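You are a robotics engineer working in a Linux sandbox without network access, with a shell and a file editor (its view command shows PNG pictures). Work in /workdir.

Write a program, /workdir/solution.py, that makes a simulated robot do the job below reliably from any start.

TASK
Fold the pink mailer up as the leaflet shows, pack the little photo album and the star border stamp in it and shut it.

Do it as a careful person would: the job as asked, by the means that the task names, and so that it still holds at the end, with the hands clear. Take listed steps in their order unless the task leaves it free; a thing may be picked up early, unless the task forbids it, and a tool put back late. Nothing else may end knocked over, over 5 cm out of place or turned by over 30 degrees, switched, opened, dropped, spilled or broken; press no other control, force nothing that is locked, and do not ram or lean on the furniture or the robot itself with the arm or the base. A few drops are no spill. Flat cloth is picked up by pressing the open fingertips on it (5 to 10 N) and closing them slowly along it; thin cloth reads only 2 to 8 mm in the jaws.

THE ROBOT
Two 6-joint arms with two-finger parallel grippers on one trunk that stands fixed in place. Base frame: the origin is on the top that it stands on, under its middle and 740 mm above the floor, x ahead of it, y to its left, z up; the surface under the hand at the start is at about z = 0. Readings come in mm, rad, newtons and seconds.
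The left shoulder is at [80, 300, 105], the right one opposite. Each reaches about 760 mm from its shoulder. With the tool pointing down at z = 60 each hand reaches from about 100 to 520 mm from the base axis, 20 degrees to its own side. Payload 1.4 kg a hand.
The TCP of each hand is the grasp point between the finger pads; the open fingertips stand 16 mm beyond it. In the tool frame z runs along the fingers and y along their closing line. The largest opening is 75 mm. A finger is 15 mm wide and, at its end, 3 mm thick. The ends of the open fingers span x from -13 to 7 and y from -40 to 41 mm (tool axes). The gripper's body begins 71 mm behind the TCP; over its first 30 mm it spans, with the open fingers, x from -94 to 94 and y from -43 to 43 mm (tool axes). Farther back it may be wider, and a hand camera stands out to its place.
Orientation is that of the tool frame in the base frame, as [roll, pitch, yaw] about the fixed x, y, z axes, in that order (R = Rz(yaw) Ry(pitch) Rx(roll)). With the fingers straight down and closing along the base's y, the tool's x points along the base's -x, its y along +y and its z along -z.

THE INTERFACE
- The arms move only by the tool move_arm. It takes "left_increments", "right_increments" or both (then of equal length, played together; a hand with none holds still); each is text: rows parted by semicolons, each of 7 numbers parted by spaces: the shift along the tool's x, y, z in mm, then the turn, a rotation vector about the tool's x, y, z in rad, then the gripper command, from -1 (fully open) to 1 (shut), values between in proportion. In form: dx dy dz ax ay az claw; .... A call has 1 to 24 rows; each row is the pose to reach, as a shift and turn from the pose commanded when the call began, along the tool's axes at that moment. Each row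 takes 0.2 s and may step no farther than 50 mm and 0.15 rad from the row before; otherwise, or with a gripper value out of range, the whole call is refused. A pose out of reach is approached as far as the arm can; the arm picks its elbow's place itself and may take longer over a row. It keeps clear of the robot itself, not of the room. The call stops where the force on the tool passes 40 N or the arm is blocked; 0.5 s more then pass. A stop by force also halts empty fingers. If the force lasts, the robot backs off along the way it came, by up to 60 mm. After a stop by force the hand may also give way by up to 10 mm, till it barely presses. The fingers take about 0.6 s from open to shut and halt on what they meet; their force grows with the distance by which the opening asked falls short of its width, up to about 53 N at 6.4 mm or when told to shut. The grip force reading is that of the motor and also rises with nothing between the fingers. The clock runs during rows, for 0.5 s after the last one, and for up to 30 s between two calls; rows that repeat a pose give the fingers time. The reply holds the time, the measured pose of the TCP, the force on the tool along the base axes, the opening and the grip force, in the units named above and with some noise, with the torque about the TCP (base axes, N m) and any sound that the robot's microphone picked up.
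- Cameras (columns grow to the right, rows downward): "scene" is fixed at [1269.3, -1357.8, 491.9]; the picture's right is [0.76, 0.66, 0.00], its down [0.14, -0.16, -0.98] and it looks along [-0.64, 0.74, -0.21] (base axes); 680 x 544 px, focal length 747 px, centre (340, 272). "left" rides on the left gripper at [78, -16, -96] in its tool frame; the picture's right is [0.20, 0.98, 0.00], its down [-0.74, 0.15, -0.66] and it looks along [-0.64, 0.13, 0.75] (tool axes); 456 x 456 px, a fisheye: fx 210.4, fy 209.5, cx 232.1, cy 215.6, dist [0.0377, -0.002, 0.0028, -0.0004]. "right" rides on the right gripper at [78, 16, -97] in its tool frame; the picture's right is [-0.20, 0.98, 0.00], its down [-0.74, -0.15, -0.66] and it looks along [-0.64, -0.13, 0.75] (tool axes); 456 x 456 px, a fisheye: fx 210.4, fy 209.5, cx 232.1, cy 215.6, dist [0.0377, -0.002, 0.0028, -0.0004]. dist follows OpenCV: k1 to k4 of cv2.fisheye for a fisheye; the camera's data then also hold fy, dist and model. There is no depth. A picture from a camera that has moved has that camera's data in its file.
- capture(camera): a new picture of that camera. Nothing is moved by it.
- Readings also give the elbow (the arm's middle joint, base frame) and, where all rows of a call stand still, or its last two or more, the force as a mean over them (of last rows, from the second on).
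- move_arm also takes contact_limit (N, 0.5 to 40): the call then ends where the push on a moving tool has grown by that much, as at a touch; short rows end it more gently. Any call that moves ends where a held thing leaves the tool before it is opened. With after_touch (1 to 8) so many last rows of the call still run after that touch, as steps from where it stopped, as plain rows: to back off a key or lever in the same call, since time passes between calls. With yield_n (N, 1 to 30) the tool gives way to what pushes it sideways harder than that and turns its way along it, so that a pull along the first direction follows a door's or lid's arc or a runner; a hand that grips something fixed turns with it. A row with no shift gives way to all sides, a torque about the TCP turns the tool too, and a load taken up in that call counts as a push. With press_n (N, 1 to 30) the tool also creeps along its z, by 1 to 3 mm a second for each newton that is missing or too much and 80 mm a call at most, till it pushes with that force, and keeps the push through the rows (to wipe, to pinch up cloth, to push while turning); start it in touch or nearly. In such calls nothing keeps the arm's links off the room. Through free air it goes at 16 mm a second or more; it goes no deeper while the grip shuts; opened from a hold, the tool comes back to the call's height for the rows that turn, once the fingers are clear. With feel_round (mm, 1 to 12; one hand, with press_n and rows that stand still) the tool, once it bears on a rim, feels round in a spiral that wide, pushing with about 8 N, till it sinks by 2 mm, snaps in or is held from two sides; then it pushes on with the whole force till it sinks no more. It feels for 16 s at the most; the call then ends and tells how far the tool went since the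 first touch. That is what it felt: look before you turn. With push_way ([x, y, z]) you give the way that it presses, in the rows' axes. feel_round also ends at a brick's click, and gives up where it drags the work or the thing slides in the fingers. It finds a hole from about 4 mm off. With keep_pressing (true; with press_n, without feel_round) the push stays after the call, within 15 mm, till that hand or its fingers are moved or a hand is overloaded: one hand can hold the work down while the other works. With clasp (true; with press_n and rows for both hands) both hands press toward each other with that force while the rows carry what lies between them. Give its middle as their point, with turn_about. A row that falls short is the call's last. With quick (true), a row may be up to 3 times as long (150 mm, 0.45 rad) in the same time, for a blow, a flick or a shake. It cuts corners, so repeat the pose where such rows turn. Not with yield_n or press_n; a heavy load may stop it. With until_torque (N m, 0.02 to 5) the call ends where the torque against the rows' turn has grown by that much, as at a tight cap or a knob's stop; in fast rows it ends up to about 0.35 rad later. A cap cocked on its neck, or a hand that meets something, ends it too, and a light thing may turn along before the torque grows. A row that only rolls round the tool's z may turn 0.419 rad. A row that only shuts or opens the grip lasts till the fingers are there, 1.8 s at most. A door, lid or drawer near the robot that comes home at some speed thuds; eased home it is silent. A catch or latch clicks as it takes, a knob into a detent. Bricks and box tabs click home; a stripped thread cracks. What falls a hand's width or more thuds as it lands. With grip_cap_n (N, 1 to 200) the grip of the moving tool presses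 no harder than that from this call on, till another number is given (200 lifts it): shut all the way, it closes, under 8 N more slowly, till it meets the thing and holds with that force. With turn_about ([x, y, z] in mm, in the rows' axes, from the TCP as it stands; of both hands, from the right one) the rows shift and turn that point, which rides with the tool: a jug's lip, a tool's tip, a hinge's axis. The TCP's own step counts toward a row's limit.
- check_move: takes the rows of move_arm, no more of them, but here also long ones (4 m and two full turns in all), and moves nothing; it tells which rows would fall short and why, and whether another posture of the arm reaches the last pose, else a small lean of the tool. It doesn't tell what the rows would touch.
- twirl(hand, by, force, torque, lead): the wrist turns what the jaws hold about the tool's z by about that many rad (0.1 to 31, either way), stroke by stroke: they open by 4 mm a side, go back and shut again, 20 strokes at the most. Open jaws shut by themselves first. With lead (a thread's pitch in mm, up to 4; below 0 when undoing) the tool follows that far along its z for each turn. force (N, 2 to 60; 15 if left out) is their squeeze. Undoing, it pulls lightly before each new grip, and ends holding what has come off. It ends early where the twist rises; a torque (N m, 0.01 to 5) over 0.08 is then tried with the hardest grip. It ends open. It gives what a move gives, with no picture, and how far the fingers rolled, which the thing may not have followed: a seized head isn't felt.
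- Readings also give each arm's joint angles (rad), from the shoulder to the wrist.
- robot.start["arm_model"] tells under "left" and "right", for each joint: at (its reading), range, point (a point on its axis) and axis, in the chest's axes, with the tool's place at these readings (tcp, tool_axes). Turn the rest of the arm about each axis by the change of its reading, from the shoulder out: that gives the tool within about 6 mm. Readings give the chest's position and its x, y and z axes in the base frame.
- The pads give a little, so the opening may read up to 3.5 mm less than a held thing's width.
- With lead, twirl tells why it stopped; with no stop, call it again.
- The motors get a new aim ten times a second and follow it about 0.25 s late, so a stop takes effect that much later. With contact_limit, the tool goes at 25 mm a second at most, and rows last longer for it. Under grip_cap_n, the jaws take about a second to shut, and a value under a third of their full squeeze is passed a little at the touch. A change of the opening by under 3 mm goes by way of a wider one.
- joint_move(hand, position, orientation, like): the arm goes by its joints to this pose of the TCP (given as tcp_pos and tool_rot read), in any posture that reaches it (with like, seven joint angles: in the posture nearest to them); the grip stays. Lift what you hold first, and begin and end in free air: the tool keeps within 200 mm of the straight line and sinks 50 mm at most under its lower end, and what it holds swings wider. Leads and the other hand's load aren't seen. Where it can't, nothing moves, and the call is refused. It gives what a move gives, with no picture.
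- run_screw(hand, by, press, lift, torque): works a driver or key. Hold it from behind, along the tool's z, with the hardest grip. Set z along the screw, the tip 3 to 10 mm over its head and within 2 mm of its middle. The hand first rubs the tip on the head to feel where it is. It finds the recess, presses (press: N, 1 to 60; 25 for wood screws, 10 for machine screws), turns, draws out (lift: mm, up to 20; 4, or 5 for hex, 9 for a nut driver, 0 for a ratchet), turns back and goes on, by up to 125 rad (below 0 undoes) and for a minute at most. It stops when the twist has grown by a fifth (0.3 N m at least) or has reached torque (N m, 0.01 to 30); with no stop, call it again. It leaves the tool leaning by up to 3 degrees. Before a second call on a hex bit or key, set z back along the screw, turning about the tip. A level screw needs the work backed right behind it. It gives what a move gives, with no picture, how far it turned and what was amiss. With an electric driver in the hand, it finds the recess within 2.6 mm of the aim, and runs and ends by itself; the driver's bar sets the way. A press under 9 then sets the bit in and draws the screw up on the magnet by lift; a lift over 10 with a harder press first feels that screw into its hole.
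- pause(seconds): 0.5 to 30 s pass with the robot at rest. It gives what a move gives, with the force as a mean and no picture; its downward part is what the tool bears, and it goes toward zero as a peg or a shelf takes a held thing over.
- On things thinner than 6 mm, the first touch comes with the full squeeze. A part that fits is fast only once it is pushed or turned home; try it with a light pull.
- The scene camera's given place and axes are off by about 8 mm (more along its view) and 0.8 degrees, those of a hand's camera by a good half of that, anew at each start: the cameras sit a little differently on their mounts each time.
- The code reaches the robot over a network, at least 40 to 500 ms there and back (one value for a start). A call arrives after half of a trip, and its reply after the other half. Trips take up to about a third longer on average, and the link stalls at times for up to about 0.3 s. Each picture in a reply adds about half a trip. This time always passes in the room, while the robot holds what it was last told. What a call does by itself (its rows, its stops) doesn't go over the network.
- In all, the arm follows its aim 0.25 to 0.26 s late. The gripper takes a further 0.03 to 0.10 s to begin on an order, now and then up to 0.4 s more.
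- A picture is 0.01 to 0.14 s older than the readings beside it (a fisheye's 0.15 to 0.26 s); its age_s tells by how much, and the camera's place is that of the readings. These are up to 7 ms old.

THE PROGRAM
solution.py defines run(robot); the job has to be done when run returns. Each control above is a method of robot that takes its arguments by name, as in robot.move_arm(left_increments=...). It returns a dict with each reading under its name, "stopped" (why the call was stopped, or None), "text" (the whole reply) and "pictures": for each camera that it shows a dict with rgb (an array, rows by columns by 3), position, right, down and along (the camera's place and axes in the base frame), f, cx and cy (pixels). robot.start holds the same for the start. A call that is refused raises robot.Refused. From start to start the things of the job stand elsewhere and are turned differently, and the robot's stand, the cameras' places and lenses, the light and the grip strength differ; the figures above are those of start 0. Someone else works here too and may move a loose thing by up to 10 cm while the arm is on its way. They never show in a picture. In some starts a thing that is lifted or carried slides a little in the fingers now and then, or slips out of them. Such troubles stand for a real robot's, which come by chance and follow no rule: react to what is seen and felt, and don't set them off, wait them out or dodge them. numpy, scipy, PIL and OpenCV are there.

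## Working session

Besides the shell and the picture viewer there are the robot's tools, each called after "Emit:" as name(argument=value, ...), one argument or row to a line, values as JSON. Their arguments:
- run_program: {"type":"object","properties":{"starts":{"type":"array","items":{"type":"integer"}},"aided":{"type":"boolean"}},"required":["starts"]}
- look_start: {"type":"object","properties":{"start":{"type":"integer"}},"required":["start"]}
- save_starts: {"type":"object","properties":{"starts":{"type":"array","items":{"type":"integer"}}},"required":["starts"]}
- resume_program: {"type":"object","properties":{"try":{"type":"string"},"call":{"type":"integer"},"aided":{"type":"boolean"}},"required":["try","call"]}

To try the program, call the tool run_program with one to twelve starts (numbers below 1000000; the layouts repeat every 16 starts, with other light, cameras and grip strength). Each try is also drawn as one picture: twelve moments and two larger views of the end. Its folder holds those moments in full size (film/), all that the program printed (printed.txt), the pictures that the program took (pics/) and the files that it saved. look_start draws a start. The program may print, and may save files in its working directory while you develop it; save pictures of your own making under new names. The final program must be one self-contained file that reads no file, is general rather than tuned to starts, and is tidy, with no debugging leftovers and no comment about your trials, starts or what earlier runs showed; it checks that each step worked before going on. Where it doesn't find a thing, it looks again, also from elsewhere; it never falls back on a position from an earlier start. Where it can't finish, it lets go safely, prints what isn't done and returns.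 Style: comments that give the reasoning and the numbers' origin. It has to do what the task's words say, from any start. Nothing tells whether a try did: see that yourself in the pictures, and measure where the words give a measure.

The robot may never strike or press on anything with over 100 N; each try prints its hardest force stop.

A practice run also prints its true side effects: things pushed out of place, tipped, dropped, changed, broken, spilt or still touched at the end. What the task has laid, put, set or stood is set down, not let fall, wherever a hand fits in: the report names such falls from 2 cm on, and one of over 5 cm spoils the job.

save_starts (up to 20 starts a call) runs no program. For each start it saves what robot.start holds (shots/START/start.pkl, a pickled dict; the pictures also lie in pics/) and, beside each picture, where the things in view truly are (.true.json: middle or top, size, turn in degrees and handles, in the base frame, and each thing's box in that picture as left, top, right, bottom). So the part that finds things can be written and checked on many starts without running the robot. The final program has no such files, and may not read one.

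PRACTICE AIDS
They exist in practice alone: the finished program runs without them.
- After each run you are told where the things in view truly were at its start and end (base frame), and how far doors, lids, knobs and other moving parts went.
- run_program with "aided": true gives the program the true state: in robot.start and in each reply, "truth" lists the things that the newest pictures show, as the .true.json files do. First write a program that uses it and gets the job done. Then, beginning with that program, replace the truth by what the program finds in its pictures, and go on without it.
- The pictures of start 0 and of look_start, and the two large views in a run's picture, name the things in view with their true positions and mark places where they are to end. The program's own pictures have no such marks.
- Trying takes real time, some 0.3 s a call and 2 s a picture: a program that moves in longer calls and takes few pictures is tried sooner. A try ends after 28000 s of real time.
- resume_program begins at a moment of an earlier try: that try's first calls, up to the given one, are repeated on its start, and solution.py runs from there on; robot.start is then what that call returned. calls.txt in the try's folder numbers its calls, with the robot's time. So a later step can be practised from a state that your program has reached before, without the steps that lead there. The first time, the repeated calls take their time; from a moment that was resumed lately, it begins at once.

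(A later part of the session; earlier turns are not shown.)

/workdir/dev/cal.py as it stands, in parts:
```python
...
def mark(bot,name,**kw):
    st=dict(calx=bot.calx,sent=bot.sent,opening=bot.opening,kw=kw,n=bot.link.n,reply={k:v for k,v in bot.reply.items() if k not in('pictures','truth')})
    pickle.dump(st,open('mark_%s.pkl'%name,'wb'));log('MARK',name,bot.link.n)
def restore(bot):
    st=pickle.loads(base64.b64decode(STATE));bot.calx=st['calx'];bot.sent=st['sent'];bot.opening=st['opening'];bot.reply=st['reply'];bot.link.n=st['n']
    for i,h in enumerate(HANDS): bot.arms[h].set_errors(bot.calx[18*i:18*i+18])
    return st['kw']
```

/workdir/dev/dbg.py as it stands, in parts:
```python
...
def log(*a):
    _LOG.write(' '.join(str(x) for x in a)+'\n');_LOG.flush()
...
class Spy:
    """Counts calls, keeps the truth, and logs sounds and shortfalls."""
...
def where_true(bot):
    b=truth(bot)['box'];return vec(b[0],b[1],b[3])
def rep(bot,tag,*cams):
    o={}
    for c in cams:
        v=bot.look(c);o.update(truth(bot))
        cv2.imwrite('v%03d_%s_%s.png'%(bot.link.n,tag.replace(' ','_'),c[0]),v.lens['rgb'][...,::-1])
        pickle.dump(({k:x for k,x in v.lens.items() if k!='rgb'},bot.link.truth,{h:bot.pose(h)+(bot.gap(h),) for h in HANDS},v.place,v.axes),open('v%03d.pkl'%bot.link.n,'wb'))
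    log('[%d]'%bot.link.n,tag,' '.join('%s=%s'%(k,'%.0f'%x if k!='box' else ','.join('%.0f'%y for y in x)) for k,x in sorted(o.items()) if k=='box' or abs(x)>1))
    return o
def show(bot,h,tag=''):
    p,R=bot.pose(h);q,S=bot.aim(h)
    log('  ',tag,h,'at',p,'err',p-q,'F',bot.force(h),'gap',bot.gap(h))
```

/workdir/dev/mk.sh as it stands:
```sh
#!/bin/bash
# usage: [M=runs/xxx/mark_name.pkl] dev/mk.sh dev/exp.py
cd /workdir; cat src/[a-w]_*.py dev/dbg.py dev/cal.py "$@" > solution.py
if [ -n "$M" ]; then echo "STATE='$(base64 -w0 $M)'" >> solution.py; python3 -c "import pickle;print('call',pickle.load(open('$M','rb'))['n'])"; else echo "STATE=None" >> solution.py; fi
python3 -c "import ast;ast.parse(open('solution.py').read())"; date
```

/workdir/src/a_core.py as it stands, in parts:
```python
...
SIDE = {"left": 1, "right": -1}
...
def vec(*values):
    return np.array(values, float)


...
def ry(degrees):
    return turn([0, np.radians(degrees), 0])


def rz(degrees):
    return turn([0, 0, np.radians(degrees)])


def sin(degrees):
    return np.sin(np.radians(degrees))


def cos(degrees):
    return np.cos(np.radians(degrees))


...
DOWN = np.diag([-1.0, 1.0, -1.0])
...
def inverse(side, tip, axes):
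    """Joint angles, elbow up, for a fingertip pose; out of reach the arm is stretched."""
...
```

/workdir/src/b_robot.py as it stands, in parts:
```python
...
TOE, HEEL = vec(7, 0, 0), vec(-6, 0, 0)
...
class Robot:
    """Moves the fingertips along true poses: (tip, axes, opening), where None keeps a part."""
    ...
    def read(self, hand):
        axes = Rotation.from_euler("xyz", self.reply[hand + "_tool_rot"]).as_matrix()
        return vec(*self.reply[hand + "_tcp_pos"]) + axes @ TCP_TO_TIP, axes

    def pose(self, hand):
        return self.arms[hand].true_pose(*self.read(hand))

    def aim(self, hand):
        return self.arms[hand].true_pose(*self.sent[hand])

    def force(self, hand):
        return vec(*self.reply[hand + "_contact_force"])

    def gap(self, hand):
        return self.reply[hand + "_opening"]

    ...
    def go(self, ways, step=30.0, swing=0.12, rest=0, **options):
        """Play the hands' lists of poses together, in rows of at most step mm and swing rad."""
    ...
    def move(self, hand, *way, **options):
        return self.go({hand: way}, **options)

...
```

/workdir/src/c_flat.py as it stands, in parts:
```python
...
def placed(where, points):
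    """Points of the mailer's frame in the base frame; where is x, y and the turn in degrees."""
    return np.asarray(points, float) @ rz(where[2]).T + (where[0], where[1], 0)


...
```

```bash
cd /workdir; cat runs/015*/log.txt
```

```text
    left at [164.  -41.9   8.1] err [ 1.2 -5.   8.2] F [-0.4  8.3 21.3] gap 0.0
    right at [291.6 -85.3   4.7] err [1.1 0.1 1.5] F [0.9 1.5 5.1] gap 60.0
[54] down box=225,-28,2,-22,0
closed [62.9  0.7  0.6] [6.8 1.4 3.6] 21.1
[56] up box=224,-29,2,-22,0
2 [62.9  0.8  1.5] [6.  0.7 0.1] 20.8
[58] up box=224,-29,2,-22,0
5 [62.7  1.1  3.4] [ 5.5 -1.1 -1.2] 20.8
[60] up F=2 box=224,-29,2,-22,0
8 [50.8 -0.   7.8] [ 0.5 -0.1 -1.1] 20.3
[62] up box=224,-29,2,-22,0
12 [47.  -0.7 12.3] [ 0.2 -1.7 -1.1] 20.3
[64] up box=224,-29,2,-22,0
```

```bash
cd /workdir; cat > dev/e9.py <<'E'
def run(robot):
    bot=Robot(Spy(robot));w=restore(bot)['w']
    def W(p,R,g=None,at=vec(0,0,0)): M=rz(w[2]);return placed(w,p)-M@R@at,M@R,g
    rep(bot,'s','right');t0=where_true(bot)
    RD=rz(60)@ry(8)@DOWN
    bot.move('right',W((0,0,40),RD,60),W((0,0,8),RD));bot.move('right',W((0,0,-2),RD),step=5);show(bot,'right')
    p=bot.aim('right')[0];bot.move('right',(p+(85,0,0),None,None),step=10);bot.move('right',(p+(80,0,40),None,None))
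    rep(bot,'dragged','right');w=w+where_true(bot)-t0
    RL=rz(-70)@ry(-35)@DOWN;RR=ry(25)@rz(90)@ry(-15)@DOWN;Y=-26
    def P(x,z,g=0,R=RR): return W((x,Y,z),R,g,vec(0,-g/2,0))
    bot.move('right',P(135,60))
    bot.go({'left':[W((-45,Y,40),RL,0,TOE),W((-45,Y,8),RL,0,TOE)],'right':[P(135,10)]})
    bot.go({'left':[W((-45,Y,-3),RL,0,TOE)],'right':[P(120,-25)]},step=8);show(bot,'left');show(bot,'right');rep(bot,'down','right')
    def st(tag):
        p,R=bot.pose('right');log(tag,rz(-w[2])@(p-placed(w,(56.5,Y,0))),rz(-w[2])@bot.force('right'),rz(-w[2])@(p-bot.aim('right')[0]));return rep(bot,'up','right')
    def arc(a,r): return P(56.5+r*cos(a)+3*sin(a),r*sin(a)-3*cos(a))
    for a in (-20,-10,0,10,20,30):
        bot.move('right',arc(a,47),step=6);o=st(a)
    if o.get('F',0)<5: return
    for a in (30,45,60,75,90,110,130):
        bot.move('right',*[arc(x,48) for x in np.linspace(0,a,2+a//20)],step=12);st('held %d'%a)
        if a==90:
            bot.move('right',*[arc(x,48) for x in np.linspace(a,-5,2+a//20)],step=15);rep(bot,'free','right')
            bot.link.pause(seconds=10);rep(bot,'free 10','right')
            bot.move('right',*[arc(x,48) for x in np.linspace(0,a,2+a//20)],step=12);bot.link.pause(seconds=15);st('held long %d'%a)
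        bot.move('right',*[arc(x,48) for x in np.linspace(a,-5,2+a//20)],step=15);rep(bot,'free','right')
    bot.link.pause(seconds=20);rep(bot,'free 20','right')
E
M=runs/013_start11/mark_cal.pkl dev/mk.sh dev/e9.py
```

```text
call 51
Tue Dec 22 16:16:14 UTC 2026
```

Emit:
resume_program(
  try="013_start11",
  call=51,
  aided=true,
)

```text
start 11: the program ran to its end; ended at 93 s after 22 calls; force stops 4, the hardest at 46 N; side effects: none; picture: runs/016_start11/film.png
truly, at the start (base frame, mm): pink mailer middle [224.0, -24.0, 2.0], turned 68.0 degrees; little photo album middle [201.0, -413.0, 10.0], turned 134.0 degrees; pink mailer inside top [220.0, -22.0, 3.0], turned 68.0 degrees; star border stamp middle [283.0, 299.0, 11.0], turned 151.0 degrees; pink mailer right inner wall middle [295.0, 151.0, 2.0], turned to 0.0 degrees (shut 90.0, open 0.0); pink mailer right wall top middle [282.0, 120.0, 2.0], turned to 0.0 degrees (shut 90.0, open 0.0); pink mailer right outer wall middle [269.0, 87.0, 2.0], turned to -0.0 degrees (shut 90.0, open 0.0); pink mailer right front ear middle [345.0, 45.0, 2.0], turned to -0.0 degrees (shut 90.0, open 0.0); pink mailer right back ear middle [185.0, 111.0, 2.0], turned to 0.0 degrees (shut 90.0, open 0.0); pink mailer left inner wall middle [152.0, -199.0, 2.0], turned to 0.0 degrees (shut 90.0, open 0.0); pink mailer left wall top middle [165.0, -167.0, 2.0], turned to 0.0 degrees (shut 90.0, open 0.0); pink mailer left front ear middle [262.0, -158.0, 2.0], turned to -0.0 degrees (shut 90.0, open 0.0); pink mailer right lid wing middle [100.0, 135.0, 2.0], turned to 0.0 degrees (shut 90.0, open 0.0); pink mailer left outer wall middle [178.0, -135.0, 2.0], turned to -0.0 degrees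 (shut 90.0, open 0.0); pink mailer front wall middle [305.0, -57.0, 2.0], turned to 0.0 degrees (shut 90.0, open 0.0); pink mailer back wall middle [142.0, 10.0, 2.0], turned to -0.0 degrees (shut 90.0, open 0.0)
truly, at the end (base frame, mm): pink mailer middle [262.0, -28.0, 2.0], turned 69.0 degrees; little photo album middle [201.0, -413.0, 10.0], turned 134.0 degrees; pink mailer inside top [258.0, -27.0, 3.0], turned 69.0 degrees; star border stamp middle [283.0, 299.0, 11.0], turned 151.0 degrees; pink mailer front wall middle [344.0, -60.0, 2.0], turned to -0.0 degrees (shut 90.0, open 0.0); pink mailer back wall middle [180.0, 4.0, 2.0], turned to 0.0 degrees (shut 90.0, open 0.0); pink mailer left front ear middle [303.0, -162.0, 2.0], turned to 0.0 degrees (shut 90.0, open 0.0); pink mailer left back ear middle [141.0, -99.0, 2.0], turned to 0.1 degrees (shut 90.0, open 0.0); pink mailer left outer wall middle [218.0, -140.0, 2.0], turned to 0.0 degrees (shut 90.0, open 0.0); pink mailer lid middle [99.0, 35.0, 2.0], turned to -0.0 degrees (shut 90.0, open 0.0); pink mailer right back ear middle [221.0, 106.0, 2.0], turned to 0.0 degrees (shut 90.0, open 0.0); pink mailer left wall top middle [206.0, -172.0, 2.0], turned to -0.0 degrees (shut 90.0, open 0.0); pink mailer right front ear middle [383.0, 43.0, 2.0], turned to 0.0 degrees (shut 90.0, open 0.0); pink mailer right outer wall middle [306.0, 84.0, 2.0], turned to 0.0 degrees (shut 90.0, open 0.0); pink mailer left lid wing middle [63.0, -58.0, 2.0], turned to 0.0 degrees (shut 90.0, open 0.0); pink mailer left inner wall middle [193.0, -204.0, 2.0], turned to -0.0 degrees (shut 90.0, open 0.0)
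truly, parts that move: pink mailer right inner wall turns from 90 (shut) to 0 (open) degrees: 0 at the start, 0 to 0 on the way, 0 at the end; pink mailer right wall top turns from 90 (shut) to 0 (open) degrees: 0 at the start, 0 to 0 on the way, 0 at the end; pink mailer right outer wall turns from 90 (shut) to 0 (open) degrees: -0 at the start, -0 to -0 on the way, 0 at the end; pink mailer right front ear turns from 90 (shut) to 0 (open) degrees: -0 at the start, -0 to -0 on the way, 0 at the end; pink mailer right back ear turns from 90 (shut) to 0 (open) degrees: 0 at the start, 0 to 0 on the way, 0 at the end; pink mailer left inner wall turns from 90 (shut) to 0 (open) degrees: 0 at the start, 0 to 0 on the way, -0 at the end; pink mailer left wall top turns from 90 (shut) to 0 (open) degrees: 0 at the start, 0 to 0 on the way, -0 at the end; pink mailer left front ear turns from 90 (shut) to 0 (open) degrees: -0 at the start, -0 to -0 on the way, 0 at the end
```

```bash
cd /workdir; cat runs/016*/log.txt
```

```text
[52] s box=224,-24,2,-22,0
    right at [214.5 -24.5   3.3] err [-0.2  0.4  5.4] F [ 4.5  2.6 15.8] gap 60.2
[57] dragged box=265,-27,2,-21,0
   [60] stops so far: 1, the hardest at 41 N
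   [60] stopped in row 5 (right hand): the force on the tool passed its limit at 41 N (the readings are from after the stop); the commanded pose is now the measured one
    left at [203.5 -42.7   8.8] err [0. 0. 0.] F [0.6 2.1 6.4] gap 0.0
    right at [ 366.  -102.1   -1.8] err [0. 0. 0.] F [ 4.1 -1.6 14.7] gap 3.7
[61] down box=265,-29,2,-21,0
   [62] stops so far: 2, the hardest at 46 N
   [62] stopped in row 6 (right hand): the force on the tool passed its limit at 46 N (the readings are from after the stop); the commanded pose is now the measured one
-20 [73.4 -1.2 -1.8] [ 2.9 -3.1 15.8] [0. 0. 0.]
[63] up box=265,-29,2,-21,0
   [64] stops so far: 3, the hardest at 46 N
   [64] stopped in row 5 (right hand): the force on the tool passed its limit at 40 N (the readings are from after the stop); the commanded pose is now the measured one
-10 [72.9 -1.3 -1.8] [ 3.5 -1.9 14.6] [0. 0. 0.]
[65] up box=265,-29,2,-21,0
   [66] stops so far: 3, the hardest at 46 N
0 [68.9 -2.4 -3.8] [15.2 -3.5 27.1] [21.9 -2.3 -0.8]
[67] up box=265,-29,2,-21,0
   [68] stops so far: 3, the hardest at 46 N
10 [70.4 -0.7 -1.1] [11.6 -5.4 15.7] [23.7 -0.7 -6.3]
[69] up box=265,-29,2,-21,0
   [70] stops so far: 4, the hardest at 46 N
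   [70] stopped in row 2 (right hand): the force on the tool passed its limit at 40 N (the readings are from after the stop); the commanded pose is now the measured one
20 [69.3  0.9  2. ] [1.2 1.7 3.7] [0. 0. 0.]
[71] up box=263,-29,2,-21,0
   [72] stops so far: 4, the hardest at 46 N
30 [45.5 -1.3 18.7] [ 1.5  2.3 -0.7] [ 3.3 -1.2 -2.2]
[73] up box=262,-28,2,-21,0
```

```bash
cd /workdir; python3 - <<'E'
s=open('dev/e9.py').read()
a=s.index("    bot.move('right',W((0,0,40),RD,60)");b=s.index("    RL=")
s=s[:a]+'''    for k in range(4):
        d=320-t0[0]
        if d<8: break
        bot.move('right',W((0,0,40),RD,60),W((0,0,8),RD));bot.move('right',W((0,0,-5),RD),step=5);show(bot,'right')
        p=bot.aim('right')[0];bot.move('right',(p+(d+8,0,0),None,None),step=10);show(bot,'right');bot.move('right',(p+(d,0,0),None,None),(p+(d,0,40),None,None))
        rep(bot,'dragged','right');w=w+where_true(bot)-t0;t0=where_true(bot)
    mark(bot,'drag',w=w)
'''+s[b:]
open('dev/e9.py','w').write(s)
E
M=runs/013_start11/mark_cal.pkl dev/mk.sh dev/e9.py
```

```text
call 51
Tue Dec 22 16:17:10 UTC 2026
```

Emit:
resume_program(
  try="013_start11",
  call=51,
  aided=true,
)

```text
start 11: the program ran to its end; ended at 199 s after 74 calls; force stops 0; side effects: swap box is still touched; picture: runs/017_start11/film.png
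truly, at the start (base frame, mm): pink mailer middle [224.0, -24.0, 2.0], turned 68.0 degrees; little photo album middle [201.0, -413.0, 10.0], turned 134.0 degrees; pink mailer inside top [220.0, -22.0, 3.0], turned 68.0 degrees; star border stamp middle [283.0, 299.0, 11.0], turned 151.0 degrees; pink mailer right inner wall middle [295.0, 151.0, 2.0], turned to 0.0 degrees (shut 90.0, open 0.0); pink mailer right wall top middle [282.0, 120.0, 2.0], turned to 0.0 degrees (shut 90.0, open 0.0); pink mailer right outer wall middle [269.0, 87.0, 2.0], turned to -0.0 degrees (shut 90.0, open 0.0); pink mailer right front ear middle [345.0, 45.0, 2.0], turned to -0.0 degrees (shut 90.0, open 0.0); pink mailer right back ear middle [185.0, 111.0, 2.0], turned to 0.0 degrees (shut 90.0, open 0.0); pink mailer left inner wall middle [152.0, -199.0, 2.0], turned to 0.0 degrees (shut 90.0, open 0.0); pink mailer left wall top middle [165.0, -167.0, 2.0], turned to 0.0 degrees (shut 90.0, open 0.0); pink mailer left front ear middle [262.0, -158.0, 2.0], turned to -0.0 degrees (shut 90.0, open 0.0); pink mailer right lid wing middle [100.0, 135.0, 2.0], turned to 0.0 degrees (shut 90.0, open 0.0); pink mailer left outer wall middle [178.0, -135.0, 2.0], turned to -0.0 degrees (shut 90.0, open 0.0); pink mailer front wall middle [305.0, -57.0, 2.0], turned to 0.0 degrees (shut 90.0, open 0.0); pink mailer back wall middle [142.0, 10.0, 2.0], turned to -0.0 degrees (shut 90.0, open 0.0)
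truly, at the end (base frame, mm): pink mailer middle [311.0, -44.0, 2.0], turned 69.0 degrees; little photo album middle [201.0, -413.0, 10.0], turned 134.0 degrees; pink mailer inside top [307.0, -42.0, 3.0], turned 69.0 degrees; star border stamp middle [283.0, 299.0, 11.0], turned 151.0 degrees; pink mailer back wall middle [229.0, -12.0, 2.0], turned to 0.0 degrees (shut 90.0, open 0.0); pink mailer front wall middle [377.0, -69.0, 29.0], turned to 62.7 degrees (shut 90.0, open 0.0); pink mailer left front ear middle [338.0, -171.0, 28.0], turned to 0.0 degrees (shut 90.0, open 0.0); pink mailer left back ear middle [191.0, -116.0, 2.0], turned to 0.1 degrees (shut 90.0, open 0.0); pink mailer left outer wall middle [269.0, -156.0, 2.0], turned to 0.5 degrees (shut 90.0, open 0.0); pink mailer lid middle [148.0, 18.0, 2.0], turned to -0.0 degrees (shut 90.0, open 0.0); pink mailer right back ear middle [269.0, 90.0, 2.0], turned to 0.1 degrees (shut 90.0, open 0.0); pink mailer right front ear middle [416.0, 34.0, 28.0], turned to 0.0 degrees (shut 90.0, open 0.0); pink mailer left wall top middle [256.0, -188.0, 2.0], turned to -0.0 degrees (shut 90.0, open 0.0); pink mailer right outer wall middle [354.0, 69.0, 2.0], turned to 0.5 degrees (shut 90.0, open 0.0); pink mailer left lid wing middle [112.0, -75.0, 2.0], turned to 0.0 degrees (shut 90.0, open 0.0); pink mailer right lid wing middle [183.0, 112.0, 2.0], turned to 0.0 degrees (shut 90.0, open 0.0)
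truly, parts that move: pink mailer right inner wall turns from 90 (shut) to 0 (open) degrees: 0 at the start, 0 to 0 on the way, 0 at the end; pink mailer right wall top turns from 90 (shut) to 0 (open) degrees: 0 at the start, 0 to 0 on the way, 0 at the end; pink mailer right outer wall turns from 90 (shut) to 0 (open) degrees: -0 at the start, -0 to 1.7 on the way, 0.5 at the end; pink mailer right front ear turns from 90 (shut) to 0 (open) degrees: -0 at the start, -0 to -0 on the way, 0 at the end; pink mailer right back ear turns from 90 (shut) to 0 (open) degrees: 0 at the start, 0 to 0.1 on the way, 0.1 at the end; pink mailer left inner wall turns from 90 (shut) to 0 (open) degrees: 0 at the start, 0 to 0 on the way, 0 at the end; pink mailer left wall top turns from 90 (shut) to 0 (open) degrees: 0 at the start, 0 to 0 on the way, -0 at the end; pink mailer left front ear turns from 90 (shut) to 0 (open) degrees: -0 at the start, -0 to -0 on the way, 0 at the end
```

```bash
cd /workdir; cat runs/017*/log.txt
```

```text
[52] s box=224,-24,2,-22,0
    right at [214.6 -24.4   2.7] err [-0.1  0.5  7.8] F [ 3.1  0.4 17.2] gap 60.2
    right at [304.4 -32.2   2.9] err [-14.1  -7.2   8. ] F [-4.4 -2.3  4. ] gap 60.3
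[57] dragged box=277,-30,2,-21,0
    right at [266.9 -31.    2.2] err [-0.7 -0.1  7.3] F [ 3.4  3.7 14.4] gap 60.4
    right at [302.2 -38.    3. ] err [-16.4  -7.1   8.1] F [-5.3 -2.5  5.4] gap 60.3
[62] dragged box=300,-34,2,-21,0
    right at [289.  -33.1   2. ] err [-1.6  1.8  7.1] F [ 3.7  3.7 14.7] gap 60.5
    right at [302.9 -38.2   2.9] err [-15.7  -3.3   8. ] F [-4.6 -0.4  5. ] gap 60.5
[67] dragged box=308,-38,2,-21,0
    right at [298.5 -38.    1.8] err [-0.2  0.9  6.8] F [ 4.3  4.  15.5] gap 60.5
    right at [306.2 -41.9   2.7] err [-12.4  -3.    7.8] F [-3.8 -0.2  5.7] gap 60.0
[72] dragged box=311,-40,2,-21,0
MARK drag 72
    left at [248.7 -53.9   6.7] err [-1.3 -0.1  5.8] F [-0.4  5.4 13.9] gap 0.0
    right at [ 403.7 -112.3  -27. ] err [ 0.6 -2.3 -1.9] F [ 3.5 -0.1 -0.3] gap 0.0
[76] down box=311,-41,2,-21,0
-20 [ 60.1  -0.9 -24.7] [ 7.4 -0.5  0.4] [17.  -0.8 -5.8]
[78] up box=311,-41,2,-21,0
-10 [ 60.3  -1.2 -17.6] [ 2.5 -1.3 -2.7] [14.5 -1.1 -6.4]
[80] up F=5 box=311,-41,2,-21,1
0 [ 59.9  -1.  -10.2] [ 3.3 -1.8 -2.8] [12.9 -1.  -7.1]
[82] up B=2 F=6 box=311,-41,4,-21,2
10 [59.1 -1.2 -1.3] [ 2.4 -1.  -3.1] [12.3 -1.1 -6.5]
[84] up B=5 F=8 box=311,-41,6,-21,5
20 [58.  -1.   6.8] [ 2.6 -1.7 -3. ] [12.8 -1.  -6.4]
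[86] up B=7 F=9 box=311,-41,8,-21,7
30 [56.1 -0.9 13.7] [ 4.  -1.8 -3.1] [14.  -0.8 -7.1]
[88] up B=9 F=11 box=311,-41,10,-21,9 out+=1 out-=1
held 30 [56.  -0.8 14.8] [ 4.3 -2.4 -2. ] [12.9 -0.8 -6.5]
[90] up B=9 F=11 box=310,-41,10,-21,9 out+=1 out-=1
[92] free B=3 F=7 box=311,-41,4,-21,3
held 45 [53.  -0.5 24.5] [ 7.8  0.4 -0.4] [17.  -0.4 -7.2]
[94] up B=11 F=14 box=310,-41,13,-21,11 out+=2 out-=2
[96] free B=2 F=7 box=311,-41,4,-21,2
held 60 [49.3 -0.3 32.2] [ 9.2 -1.4 -1.6] [22.7 -0.3 -7.8]
[98] up B=11 F=21 box=310,-41,13,-21,11 out+=2 out-=2
[100] free F=14 box=311,-41,2,-21,0
held 75 [32.2 -0.7 39.2] [ 5.3  0.7 -0.6] [17.  -0.7 -6.4]
[102] up B=5 F=54 box=311,-41,6,-21,5 out+=1 out-=1
[104] free F=16 box=311,-42,2,-21,0
held 90 [12.5 -1.1 43.7] [6.  1.  0.3] [ 9.6 -1.1 -4.2]
[106] up B=3 F=76 box=311,-42,4,-21,3
[108] free F=37 box=311,-42,2,-21,0
[110] free 10 F=37 box=311,-42,2,-21,0
held long 90 [13.2  0.2 44.5] [6.  1.  0.7] [10.3  0.2 -3.5]
[113] up B=1 F=77 box=311,-42,3,-21,1
[115] free F=44 box=311,-43,2,-21,0
held 110 [-2.   0.7 43.2] [6.2 1.8 1.7] [11.7  0.7 -2.9]
[117] up F=99 box=311,-43,2,-21,0
[119] free F=50 box=311,-43,2,-21,0
held 130 [-17.6   3.4  36.5] [4.7 2.5 2.6] [11.   3.5 -2.1]
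[121] up F=124 box=311,-43,2,-21,0
[123] free F=63 box=311,-43,2,-21,0
[125] free 20 F=63 box=311,-44,2,-21,0
```

```bash
cd /workdir; cat > dev/e10.py <<'E'
def run(robot):
    bot=Robot(Spy(robot));w=restore(bot)['w']
    def W(p,R,g=None,at=vec(0,0,0)): M=rz(w[2]);return placed(w,p)-M@R@at,M@R,g
    RL=rz(-70)@ry(-35)@DOWN;RR=ry(25)@rz(90)@ry(-15)@DOWN;Y=-26
    R2=ry(25)@rz(90)@ry(-25)@DOWN
    def P(x,z,g=0,R=RR): return W((x,Y,z),R,g,vec(0,-g/2,0))
    bot.move('right',P(135,60))
    bot.go({'left':[W((-35,10,40),RL,0,TOE),W((-35,10,8),RL,0,TOE)],'right':[P(135,10)]})
    bot.go({'left':[W((-35,10,-4),RL,0,TOE)],'right':[P(120,-25)]},step=8);show(bot,'left')
    def st(tag):
        p,R=bot.pose('right');log(tag,rz(-w[2])@(p-placed(w,(56.5,Y,0))),rz(-w[2])@bot.force('right'),rz(-w[2])@(p-bot.aim('right')[0]));return rep(bot,'up','right')
    def arc(a,r): return P(56.5+r*cos(a)+3*sin(a),r*sin(a)-3*cos(a),0,RR if a<100 else R2)
    def sweep(a,b,r=46,step=12): bot.move('right',*[arc(x,r) for x in np.linspace(a,b,2+abs(b-a)//15)],step=step)
    sweep(-20,100,step=6);st('100')
    def free(a): sweep(a,45);rep(bot,'free','right')
    free(100)
    for k in range(3): sweep(45,100);free(100)
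    sweep(45,100);bot.link.pause(seconds=30);st('30 s');free(100)
    for a in (130,150,165,180):
        sweep(45,a);st(a);free(a)
    sweep(45,180);bot.link.pause(seconds=30);st('30 s');free(180)
    bot.link.pause(seconds=30);rep(bot,'free 30','right','scene')
    mark(bot,'up',w=w)
E
M=runs/017_start11/mark_drag.pkl dev/mk.sh dev/e10.py; tail -3 runs/017_start11/calls.txt; head -3 runs/017_start11/calls.txt
```

```text
call 72
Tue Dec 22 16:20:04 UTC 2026
123 177.8 s capture
124 198.5 s pause
125 198.6 s capture
1 1.1 s joint_move
2 2.6 s joint_move
3 4.5 s move_arm
```

Emit:
resume_program(
  try="017_start11",
  call=72,
  aided=true,
)

```text
start 11: the program ran to its end; ended at 245 s after 45 calls; force stops 1, the hardest at 40 N; side effects: swap box is still touched; picture: runs/018_start11/film.png
truly, at the start (base frame, mm): pink mailer middle [224.0, -24.0, 2.0], turned 68.0 degrees; little photo album middle [201.0, -413.0, 10.0], turned 134.0 degrees; pink mailer inside top [220.0, -22.0, 3.0], turned 68.0 degrees; star border stamp middle [283.0, 299.0, 11.0], turned 151.0 degrees; pink mailer right inner wall middle [295.0, 151.0, 2.0], turned to 0.0 degrees (shut 90.0, open 0.0); pink mailer right wall top middle [282.0, 120.0, 2.0], turned to 0.0 degrees (shut 90.0, open 0.0); pink mailer right outer wall middle [269.0, 87.0, 2.0], turned to -0.0 degrees (shut 90.0, open 0.0); pink mailer right front ear middle [345.0, 45.0, 2.0], turned to -0.0 degrees (shut 90.0, open 0.0); pink mailer right back ear middle [185.0, 111.0, 2.0], turned to 0.0 degrees (shut 90.0, open 0.0); pink mailer left inner wall middle [152.0, -199.0, 2.0], turned to 0.0 degrees (shut 90.0, open 0.0); pink mailer left wall top middle [165.0, -167.0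, 2.0], turned to 0.0 degrees (shut 90.0, open 0.0); pink mailer left front ear middle [262.0, -158.0, 2.0], turned to -0.0 degrees (shut 90.0, open 0.0); pink mailer right lid wing middle [100.0, 135.0, 2.0], turned to 0.0 degrees (shut 90.0, open 0.0); pink mailer left outer wall middle [178.0, -135.0, 2.0], turned to -0.0 degrees (shut 90.0, open 0.0); pink mailer front wall middle [305.0, -57.0, 2.0], turned to 0.0 degrees (shut 90.0, open 0.0); pink mailer back wall middle [142.0, 10.0, 2.0], turned to -0.0 degrees (shut 90.0, open 0.0)
truly, at the end (base frame, mm): pink mailer middle [309.0, -42.0, 2.0], turned 68.0 degrees; little photo album middle [201.0, -413.0, 10.0], turned 134.0 degrees; pink mailer inside top [305.0, -40.0, 3.0], turned 68.0 degrees; star border stamp middle [283.0, 299.0, 11.0], turned 151.0 degrees; pink mailer front wall middle [358.0, -61.0, 32.0], turned to 96.8 degrees (shut 90.0, open 0.0); pink mailer back wall middle [227.0, -9.0, 2.0], turned to 0.0 degrees (shut 90.0, open 0.0); pink mailer left front ear middle [337.0, -163.0, 34.0], turned to -45.3 degrees (shut 90.0, open 0.0); pink mailer right back ear middle [269.0, 92.0, 2.0], turned to 0.1 degrees (shut 90.0, open 0.0); pink mailer right outer wall middle [353.0, 70.0, 2.0], turned to 0.0 degrees (shut 90.0, open 0.0); pink mailer right front ear middle [412.0, 27.0, 34.0], turned to -45.3 degrees (shut 90.0, open 0.0); pink mailer left back ear middle [188.0, -112.0, 2.0], turned to 0.1 degrees (shut 90.0, open 0.0); pink mailer left outer wall middle [264.0, -153.0, 2.0], turned to 0.0 degrees (shut 90.0, open 0.0); pink mailer lid middle [147.0, 23.0, 2.0], turned to -0.0 degrees (shut 90.0, open 0.0); pink mailer right wall top middle [366.0, 102.0, 2.0], turned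 to 0.0 degrees (shut 90.0, open 0.0); pink mailer right lid wing middle [184.0, 116.0, 2.0], turned to 0.0 degrees (shut 90.0, open 0.0); pink mailer left wall top middle [252.0, -186.0, 2.0], turned to -0.0 degrees (shut 90.0, open 0.0)
truly, parts that move: pink mailer right inner wall turns from 90 (shut) to 0 (open) degrees: 0 at the start, 0 to 0 on the way, 0 at the end; pink mailer right wall top turns from 90 (shut) to 0 (open) degrees: 0 at the start, 0 to 0 on the way, 0 at the end; pink mailer right outer wall turns from 90 (shut) to 0 (open) degrees: -0 at the start, -0 to 0.8 on the way, 0 at the end; pink mailer right front ear turns from 90 (shut) to 0 (open) degrees: -0 at the start, -78.9 to -0 on the way, -45.3 at the end; pink mailer right back ear turns from 90 (shut) to 0 (open) degrees: 0 at the start, 0 to 0.1 on the way, 0.1 at the end; pink mailer left inner wall turns from 90 (shut) to 0 (open) degrees: 0 at the start, 0 to 0 on the way, 0 at the end; pink mailer left wall top turns from 90 (shut) to 0 (open) degrees: 0 at the start, 0 to 0 on the way, -0 at the end; pink mailer left front ear turns from 90 (shut) to 0 (open) degrees: -0 at the start, -78.9 to -0 on the way, -45.3 at the end
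```

```bash
cd /workdir; cat runs/018*/log.txt
```

```text
    left at [271.4 -23.8   5.9] err [-1.4  0.4  5.9] F [-1.5  6.4 17.9] gap 0.1
100 [10.3  1.5 41.5] [6.5 1.9 1. ] [15.4  1.6 -4.3]
[77] up F=81 box=311,-41,2,-21,0
[79] free F=53 box=311,-41,2,-21,0
[82] free F=52 box=311,-41,2,-21,0
[85] free F=54 box=311,-42,2,-21,0
[88] free F=54 box=311,-42,2,-21,0
30 s [10.3  2.4 40.3] [6.  1.1 1.1] [15.4  2.4 -5.5]
[91] up F=81 box=311,-43,2,-22,0
[93] free F=54 box=311,-43,2,-22,0
130 [-10.9   3.7  33. ] [5.5 1.5 2.5] [16.4  3.8 -4.2]
[95] up F=117 box=311,-43,2,-22,0
[97] free F=59 box=311,-43,2,-22,0
150 [-23.4   3.6  27. ] [ 7.9 -2.6 11. ] [15.   3.7  1.4]
[99] up F=139 box=311,-43,2,-22,0 fe+=-7 fe-=-7
[101] free F=71 box=311,-43,2,-22,0
165 [-29.5   1.4  22.1] [10.4 -7.3 24.6] [14.2  1.5  7.3]
[103] up F=146 box=311,-43,2,-22,0 fe+=-23 fe-=-23
[105] free F=79 box=311,-43,2,-22,0 fe+=-14 fe-=-14
   [106] stops so far: 1, the hardest at 40 N
   [106] stopped in row 12 (right hand): the force on the tool passed its limit at 40 N (the readings are from after the stop); the commanded pose is now the measured one
180 [-30.    1.8  21.2] [ 4.2 -4.2 13.2] [0. 0. 0.]
[107] up F=153 box=311,-43,2,-22,0 fe+=-50 fe-=-50
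   [108] stops so far: 1, the hardest at 40 N
[109] free F=87 box=311,-43,2,-22,0 fe+=-36 fe-=-36
   [110] stops so far: 1, the hardest at 40 N
   [111] stops so far: 1, the hardest at 40 N
30 s [-35.4  -0.9   8.6] [13.2 -9.2 35.3] [10.6 -0.8  5.7]
[112] up F=162 box=309,-41,2,-22,0 fe+=-79 fe-=-79
   [113] stops so far: 1, the hardest at 40 N
[114] free F=97 box=309,-42,2,-22,0 fe+=-45 fe-=-45
   [115] stops so far: 1, the hardest at 40 N
[117] free 30 F=97 box=309,-42,2,-22,0 fe+=-45 fe-=-45
MARK up 117
```

```bash
cd /workdir; cat >> dev/dbg.py <<'E'
_JL=open('joints.txt','w')
_play=Robot.play
def _play2(s,rows,options):
    ok=_play(s,rows,options)
    if ok and 'press_n' not in options:
        for h in rows:
            _JL.write(' '.join('%.5f'%v for v in [s.link.n,SIDE[h],*inverse(SIDE[h],*s.sent[h]),*inverse(SIDE[h],*s.read(h)),*s.force(h),*s.reply[h+'_moment']])+'\n');_JL.flush()
    return ok
Robot.play=_play2
E
cat > dev/e11.py <<'E'
def run(robot):
    bot=Robot(Spy(robot));w=restore(bot)['w'];h='right';Y=-40;R0=rz(90)@DOWN
    def W(p,R,g=None,at=vec(0,0,0)): M=rz(w[2]);return placed(w,p)-M@R@at,M@R,g
    def st(tag,*c):
        p,R=bot.pose(h);M=rz(-w[2]);g=bot.gap(h)
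        log(tag,'inner',M@(p+R@vec(0,g/2,0)-placed(w,(0,Y,0))),'outer',M@(p-R@vec(0,g/2,0)-placed(w,(0,Y,0))),'F',M@bot.force(h),g,bot.reply[h+'_finger_force']);return rep(bot,'s',h,*c)
    I=vec(0,37.5,0);R=ry(3.5)@R0
    bot.move(h,W((49,Y,40),R,75,I),W((49,Y,9),R,75,I));bot.move(h,W((49,Y,-5),R,75,I),step=5);st('down')
    bot.move(h,(None,None,55),rest=4,grip_cap_n=9);st('pinch')
    for t in (4,10,18,28,40,50):
        bot.move(h,W((49-5*sin(t),Y,-5-14*sin(t)**2),ry(-t)@R0,50,I),swing=.05);o=st(t)
        if t>9 and o.get('F',0)<4: return
    bot.move(h,W((49,Y,5),ry(-50)@R0,75,I));bot.move(h,W((52,Y,30),ry(-50)@R0,75,I));st('free','scene')
    R=ry(20)@R0
    bot.move(h,W((54,Y,70),ry(0)@R0,75,I),W((54,Y,6),ry(3)@R0,75,I));st('over')
    mark(bot,'over',w=w)
    bot.move(h,W((54,Y,-1),ry(0)@R0,75,I));st('pressed')
    for g in (55,45,30,15,0):
        bot.move(h,W((54,Y,-1),R0,g,vec(0,g/2,0)),rest=1,grip_cap_n=30);st(g)
E
M=runs/013_start11/mark_cal.pkl dev/mk.sh dev/e11.py
```

```text
call 51
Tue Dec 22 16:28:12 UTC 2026
```

Emit:
resume_program(
  try="013_start11",
  call=51,
  aided=true,
)

```text
start 11: the program ran to its end; ended at 82 s after 9 calls; force stops 0; side effects: swap box is still touched; picture: runs/019_start11/film.png
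truly, at the start (base frame, mm): pink mailer middle [224.0, -24.0, 2.0], turned 68.0 degrees; little photo album middle [201.0, -413.0, 10.0], turned 134.0 degrees; pink mailer inside top [220.0, -22.0, 3.0], turned 68.0 degrees; star border stamp middle [283.0, 299.0, 11.0], turned 151.0 degrees; pink mailer right inner wall middle [295.0, 151.0, 2.0], turned to 0.0 degrees (shut 90.0, open 0.0); pink mailer right wall top middle [282.0, 120.0, 2.0], turned to 0.0 degrees (shut 90.0, open 0.0); pink mailer right outer wall middle [269.0, 87.0, 2.0], turned to -0.0 degrees (shut 90.0, open 0.0); pink mailer right front ear middle [345.0, 45.0, 2.0], turned to -0.0 degrees (shut 90.0, open 0.0); pink mailer right back ear middle [185.0, 111.0, 2.0], turned to 0.0 degrees (shut 90.0, open 0.0); pink mailer left inner wall middle [152.0, -199.0, 2.0], turned to 0.0 degrees (shut 90.0, open 0.0); pink mailer left wall top middle [165.0, -167.0, 2.0], turned to 0.0 degrees (shut 90.0, open 0.0); pink mailer left front ear middle [262.0, -158.0, 2.0], turned to -0.0 degrees (shut 90.0, open 0.0); pink mailer right lid wing middle [100.0, 135.0, 2.0], turned to 0.0 degrees (shut 90.0, open 0.0); pink mailer left outer wall middle [178.0, -135.0, 2.0], turned to -0.0 degrees (shut 90.0, open 0.0); pink mailer front wall middle [305.0, -57.0, 2.0], turned to 0.0 degrees (shut 90.0, open 0.0); pink mailer back wall middle [142.0, 10.0, 2.0], turned to -0.0 degrees (shut 90.0, open 0.0)
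truly, at the end (base frame, mm): pink mailer middle [225.0, -25.0, 2.0], turned 68.0 degrees; little photo album middle [201.0, -413.0, 10.0], turned 134.0 degrees; pink mailer inside top [222.0, -23.0, 3.0], turned 68.0 degrees; star border stamp middle [283.0, 299.0, 11.0], turned 151.0 degrees; pink mailer front wall middle [307.0, -58.0, 2.0], turned to 0.1 degrees (shut 90.0, open 0.0); pink mailer left front ear middle [264.0, -159.0, 2.0], turned to 0.0 degrees (shut 90.0, open 0.0); pink mailer left outer wall middle [180.0, -136.0, 2.0], turned to 0.1 degrees (shut 90.0, open 0.0); pink mailer left wall top middle [167.0, -168.0, 2.0], turned to -0.0 degrees (shut 90.0, open 0.0); pink mailer right front ear middle [347.0, 45.0, 2.0], turned to 0.0 degrees (shut 90.0, open 0.0); pink mailer left inner wall middle [154.0, -200.0, 2.0], turned to -0.0 degrees (shut 90.0, open 0.0); pink mailer back wall middle [144.0, 9.0, 2.0], turned to -0.0 degrees (shut 90.0, open 0.0); pink mailer left back ear middle [104.0, -94.0, 2.0], turned to 0.0 degrees (shut 90.0, open 0.0); pink mailer right outer wall middle [271.0, 87.0, 2.0], turned to 0.1 degrees (shut 90.0, open 0.0); pink mailer right inner wall middle [297.0, 151.0, 2.0], turned to -0.0 degrees (shut 90.0, open 0.0); pink mailer right wall top middle [284.0, 119.0, 2.0], turned to -0.0 degrees (shut 90.0, open 0.0); pink mailer right back ear middle [187.0, 110.0, 2.0], turned to 0.1 degrees (shut 90.0, open 0.0)
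truly, parts that move: pink mailer right inner wall turns from 90 (shut) to 0 (open) degrees: 0 at the start, 0 to 0 on the way, -0 at the end; pink mailer right wall top turns from 90 (shut) to 0 (open) degrees: 0 at the start, 0 to 0 on the way, -0 at the end; pink mailer right outer wall turns from 90 (shut) to 0 (open) degrees: -0 at the start, -0 to 0.1 on the way, 0.1 at the end; pink mailer right front ear turns from 90 (shut) to 0 (open) degrees: -0 at the start, -0 to -0 on the way, 0 at the end; pink mailer right back ear turns from 90 (shut) to 0 (open) degrees: 0 at the start, 0 to 0.1 on the way, 0.1 at the end; pink mailer left inner wall turns from 90 (shut) to 0 (open) degrees: 0 at the start, 0 to 0 on the way, -0 at the end; pink mailer left wall top turns from 90 (shut) to 0 (open) degrees: 0 at the start, 0 to 0 on the way, -0 at the end; pink mailer left front ear turns from 90 (shut) to 0 (open) degrees: -0 at the start, -0 to -0 on the way, 0 at the end
```

```bash
cd /workdir; cat runs/019*/log.txt
```

```text
down inner [49.6 -1.6  2.1] outer [124.1  -1.8  -2. ] F [-3.   2.7 19.7] 74.6 0.0
[54] s box=224,-24,2,-22,0
pinch inner [54.1 -1.4  1.7] outer [122.2  -1.5  -1.7] F [ 1.   1.8 18.4] 68.2 7.3
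[56] s box=225,-24,2,-22,0
4 inner [53.  -0.8  1.8] outer [120.9  -0.5   6.6] F [ 2.7  2.4 18.9] 68.0 6.8
[58] s F=7 box=225,-24,2,-22,0
10 inner [59.  -1.7  2.4] outer [109.   -1.5  11. ] F [-1.5 -1.  15.6] 50.8 0.2
[60] s box=225,-25,2,-22,0
```

```bash
cd /workdir; python3 - <<'E'
s=open('dev/e11.py').read()
a=s.index("    bot.move(h,W((49,Y,40)");b=s.index("    R=ry(20)")
s=s[:a]+'''    for cap,z,sw in((14,-7,.1),(22,-9,.1),(35,-9,.14)):
        bot.move(h,W((48,Y,40),R,75,I),W((48,Y,9),R,75,I));bot.move(h,W((48,Y,z),R,75,I),step=5);st('down')
        bot.move(h,(None,None,55),rest=3,grip_cap_n=cap);st('pinch')
        bot.move(h,*[W((48-5*sin(t),Y,z-8*sin(t)**2),ry(-t)@R0,55,I) for t in(10,20,30,40)],swing=sw);o=st(40)
        if o.get('F',0)>20: break
        bot.move(h,W((48,Y,30),None or ry(-30)@R0,75,I))
    else: return
    bot.move(h,*[W((48-5*sin(t),Y,z-8*sin(t)**2),ry(-t)@R0,55,I) for t in(50,60)],swing=sw);o=st(60)
    bot.move(h,W((49,Y,5),ry(-55)@R0,75,I));bot.move(h,W((42,Y,30),ry(-50)@R0,75,I));st('free','scene')
'''+s[b:]
open('dev/e11.py','w').write(s)
E
M=runs/013_start11/mark_cal.pkl dev/mk.sh dev/e11.py
```

```text
call 51
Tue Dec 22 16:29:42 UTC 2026
```

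Emit:
resume_program(
  try="013_start11",
  call=51,
  aided=true,
)

```text
start 11: the program ran to its end; ended at 116 s after 43 calls; force stops 0; side effects: swap box is still touched; swap box front is still touched; picture: runs/020_start11/film.png
truly, at the start (base frame, mm): pink mailer middle [224.0, -24.0, 2.0], turned 68.0 degrees; little photo album middle [201.0, -413.0, 10.0], turned 134.0 degrees; pink mailer inside top [220.0, -22.0, 3.0], turned 68.0 degrees; star border stamp middle [283.0, 299.0, 11.0], turned 151.0 degrees; pink mailer right inner wall middle [295.0, 151.0, 2.0], turned to 0.0 degrees (shut 90.0, open 0.0); pink mailer right wall top middle [282.0, 120.0, 2.0], turned to 0.0 degrees (shut 90.0, open 0.0); pink mailer right outer wall middle [269.0, 87.0, 2.0], turned to -0.0 degrees (shut 90.0, open 0.0); pink mailer right front ear middle [345.0, 45.0, 2.0], turned to -0.0 degrees (shut 90.0, open 0.0); pink mailer right back ear middle [185.0, 111.0, 2.0], turned to 0.0 degrees (shut 90.0, open 0.0); pink mailer left inner wall middle [152.0, -199.0, 2.0], turned to 0.0 degrees (shut 90.0, open 0.0); pink mailer left wall top middle [165.0, -167.0, 2.0], turned to 0.0 degrees (shut 90.0, open 0.0); pink mailer left front ear middle [262.0, -158.0, 2.0], turned to -0.0 degrees (shut 90.0, open 0.0); pink mailer right lid wing middle [100.0, 135.0, 2.0], turned to 0.0 degrees (shut 90.0, open 0.0); pink mailer left outer wall middle [178.0, -135.0, 2.0], turned to -0.0 degrees (shut 90.0, open 0.0); pink mailer front wall middle [305.0, -57.0, 2.0], turned to 0.0 degrees (shut 90.0, open 0.0); pink mailer back wall middle [142.0, 10.0, 2.0], turned to -0.0 degrees (shut 90.0, open 0.0)
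truly, at the end (base frame, mm): pink mailer middle [224.0, -28.0, 2.0], turned 69.0 degrees; little photo album middle [201.0, -413.0, 10.0], turned 134.0 degrees; pink mailer inside top [220.0, -26.0, 3.0], turned 69.0 degrees; star border stamp middle [283.0, 299.0, 11.0], turned 151.0 degrees; pink mailer front wall middle [275.0, -48.0, 33.0], turned to 91.7 degrees (shut 90.0, open 0.0); pink mailer left front ear middle [236.0, -150.0, 32.0], turned to 0.1 degrees (shut 90.0, open 0.0); pink mailer left outer wall middle [180.0, -139.0, 2.0], turned to 0.1 degrees (shut 90.0, open 0.0); pink mailer left wall top middle [167.0, -172.0, 2.0], turned to -0.0 degrees (shut 90.0, open 0.0); pink mailer right front ear middle [315.0, 55.0, 32.0], turned to 0.0 degrees (shut 90.0, open 0.0); pink mailer back wall middle [142.0, 4.0, 2.0], turned to -0.0 degrees (shut 90.0, open 0.0); pink mailer left back ear middle [103.0, -99.0, 2.0], turned to 0.2 degrees (shut 90.0, open 0.0); pink mailer left inner wall middle [155.0, -204.0, 2.0], turned to 0.0 degrees (shut 90.0, open 0.0); pink mailer right outer wall middle [267.0, 84.0, 2.0], turned to 0.1 degrees (shut 90.0, open 0.0); pink mailer right inner wall middle [292.0, 149.0, 2.0], turned to -0.1 degrees (shut 90.0, open 0.0); pink mailer right wall top middle [280.0, 117.0, 2.0], turned to -0.1 degrees (shut 90.0, open 0.0); pink mailer right back ear middle [183.0, 106.0, 2.0], turned to 0.3 degrees (shut 90.0, open 0.0)
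truly, parts that move: pink mailer right inner wall turns from 90 (shut) to 0 (open) degrees: 0 at the start, -0.1 to 0 on the way, -0.1 at the end; pink mailer right wall top turns from 90 (shut) to 0 (open) degrees: 0 at the start, -0.1 to 0 on the way, -0.1 at the end; pink mailer right outer wall turns from 90 (shut) to 0 (open) degrees: -0 at the start, -0 to 0.4 on the way, 0.1 at the end; pink mailer right front ear turns from 90 (shut) to 0 (open) degrees: -0 at the start, -0 to -0 on the way, 0 at the end; pink mailer right back ear turns from 90 (shut) to 0 (open) degrees: 0 at the start, 0 to 0.3 on the way, 0.3 at the end; pink mailer left inner wall turns from 90 (shut) to 0 (open) degrees: 0 at the start, 0 to 0 on the way, 0 at the end; pink mailer left wall top turns from 90 (shut) to 0 (open) degrees: 0 at the start, 0 to 0 on the way, -0 at the end; pink mailer left front ear turns from 90 (shut) to 0 (open) degrees: -0 at the start, -0 to 0.2 on the way, 0.1 at the end
```

```bash
cd /workdir; cat runs/020*/log.txt
```

```text
down inner [48.5 -2.   1.4] outer [123.   -2.3  -2.4] F [-3.4  2.3 22.3] 74.6 0.0
[54] s box=224,-24,2,-22,0
pinch inner [52.5 -1.6  1.3] outer [121.5  -1.7  -2.1] F [ 0.8  1.  22.6] 69.1 8.5
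[56] s box=225,-24,2,-22,0
40 inner [56.8 -1.8  4.3] outer [99.5 -0.2 42.2] F [-4.3 -0.8 12.2] 57.1 0.0
[58] s F=8 box=228,-27,2,-22,0
down inner [49.1 -2.8  0.9] outer [123.7  -3.3  -2.3] F [-4.2  3.1 28.5] 74.7 0.0
[62] s F=4 box=229,-27,6,-22,4
pinch inner [64.5 -3.1 -0.5] outer [121.1  -3.   -1.5] F [-0.2  3.3 27.4] 56.6 5.1
[64] s box=228,-26,2,-22,1
40 inner [62.   0.3  3.6] outer [102.4   1.3  41.4] F [1.4 0.  7. ] 55.3 0.1
[66] s F=6 box=228,-26,2,-22,0
down inner [48.2 -1.9  0.9] outer [122.7  -2.4  -2.9] F [-2.8  1.3 25.7] 74.6 0.0
[70] s F=6 box=222,-24,2,-23,0
pinch inner [56.5 -2.5  0.2] outer [114.5  -2.5  -3.4] F [ 3.1  0.6 24.9] 58.1 17.4
[72] s F=8 box=221,-24,2,-23,0
40 inner [59.1 -0.8  4.2] outer [101.5  -0.1  43.6] F [-4.6  0.4 15.3] 57.9 14.5
[74] s F=54 box=223,-27,2,-21,0
60 inner [57.6 -1.1  6.8] outer [82.7  1.1 57.5] F [-1.3  1.1  7.2] 56.6 5.3
[76] s F=75 box=224,-28,2,-20,0
free inner [43.7  0.9 28.4] outer [91.3  0.7 86.2] F [-1.  -0.2 -1.7] 74.9 0.1
[80] s F=35 box=222,-27,2,-20,0
over inner [54.4 -1.6  7.4] outer [129.3  -1.7   4.1] F [0.  1.4 0.2] 74.9 0.0
[82] s F=35 box=222,-27,2,-20,0
MARK over 82
pressed inner [53.7 -0.6  2.5] outer [128.5  -0.5   2.1] F [2.9 2.3 9.9] 74.8 0.0
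[84] s F=35 box=222,-27,2,-20,0
55 inner [55.1 -0.5  3. ] outer [110.5  -0.2   3.3] F [2.2 2.7 9. ] 55.4 1.0
[86] s F=36 box=224,-28,2,-21,0
45 inner [57.7 -0.9  2.7] outer [102.5  -0.6   3.5] F [1.7 0.5 8.8] 44.8 0.0
[88] s F=46 box=223,-28,2,-21,0
30 inner [58.5 -0.8  2.3] outer [86.5 -0.5  2.8] F [ 1.8 -1.   9.4] 28.1 1.8
[90] s F=64 box=224,-28,2,-21,0
15 inner [57.  -1.1  2.4] outer [71.  -0.9  2.5] F [ 1.9  0.9 10.1] 14.0 1.9
[92] s F=75 box=223,-27,2,-21,0
0 inner [56.7 -1.4  2.4] outer [58.9 -1.3  2.4] F [ 0.9  1.  10.2] 2.2 55.8
[94] s F=92 box=224,-28,2,-21,0
```

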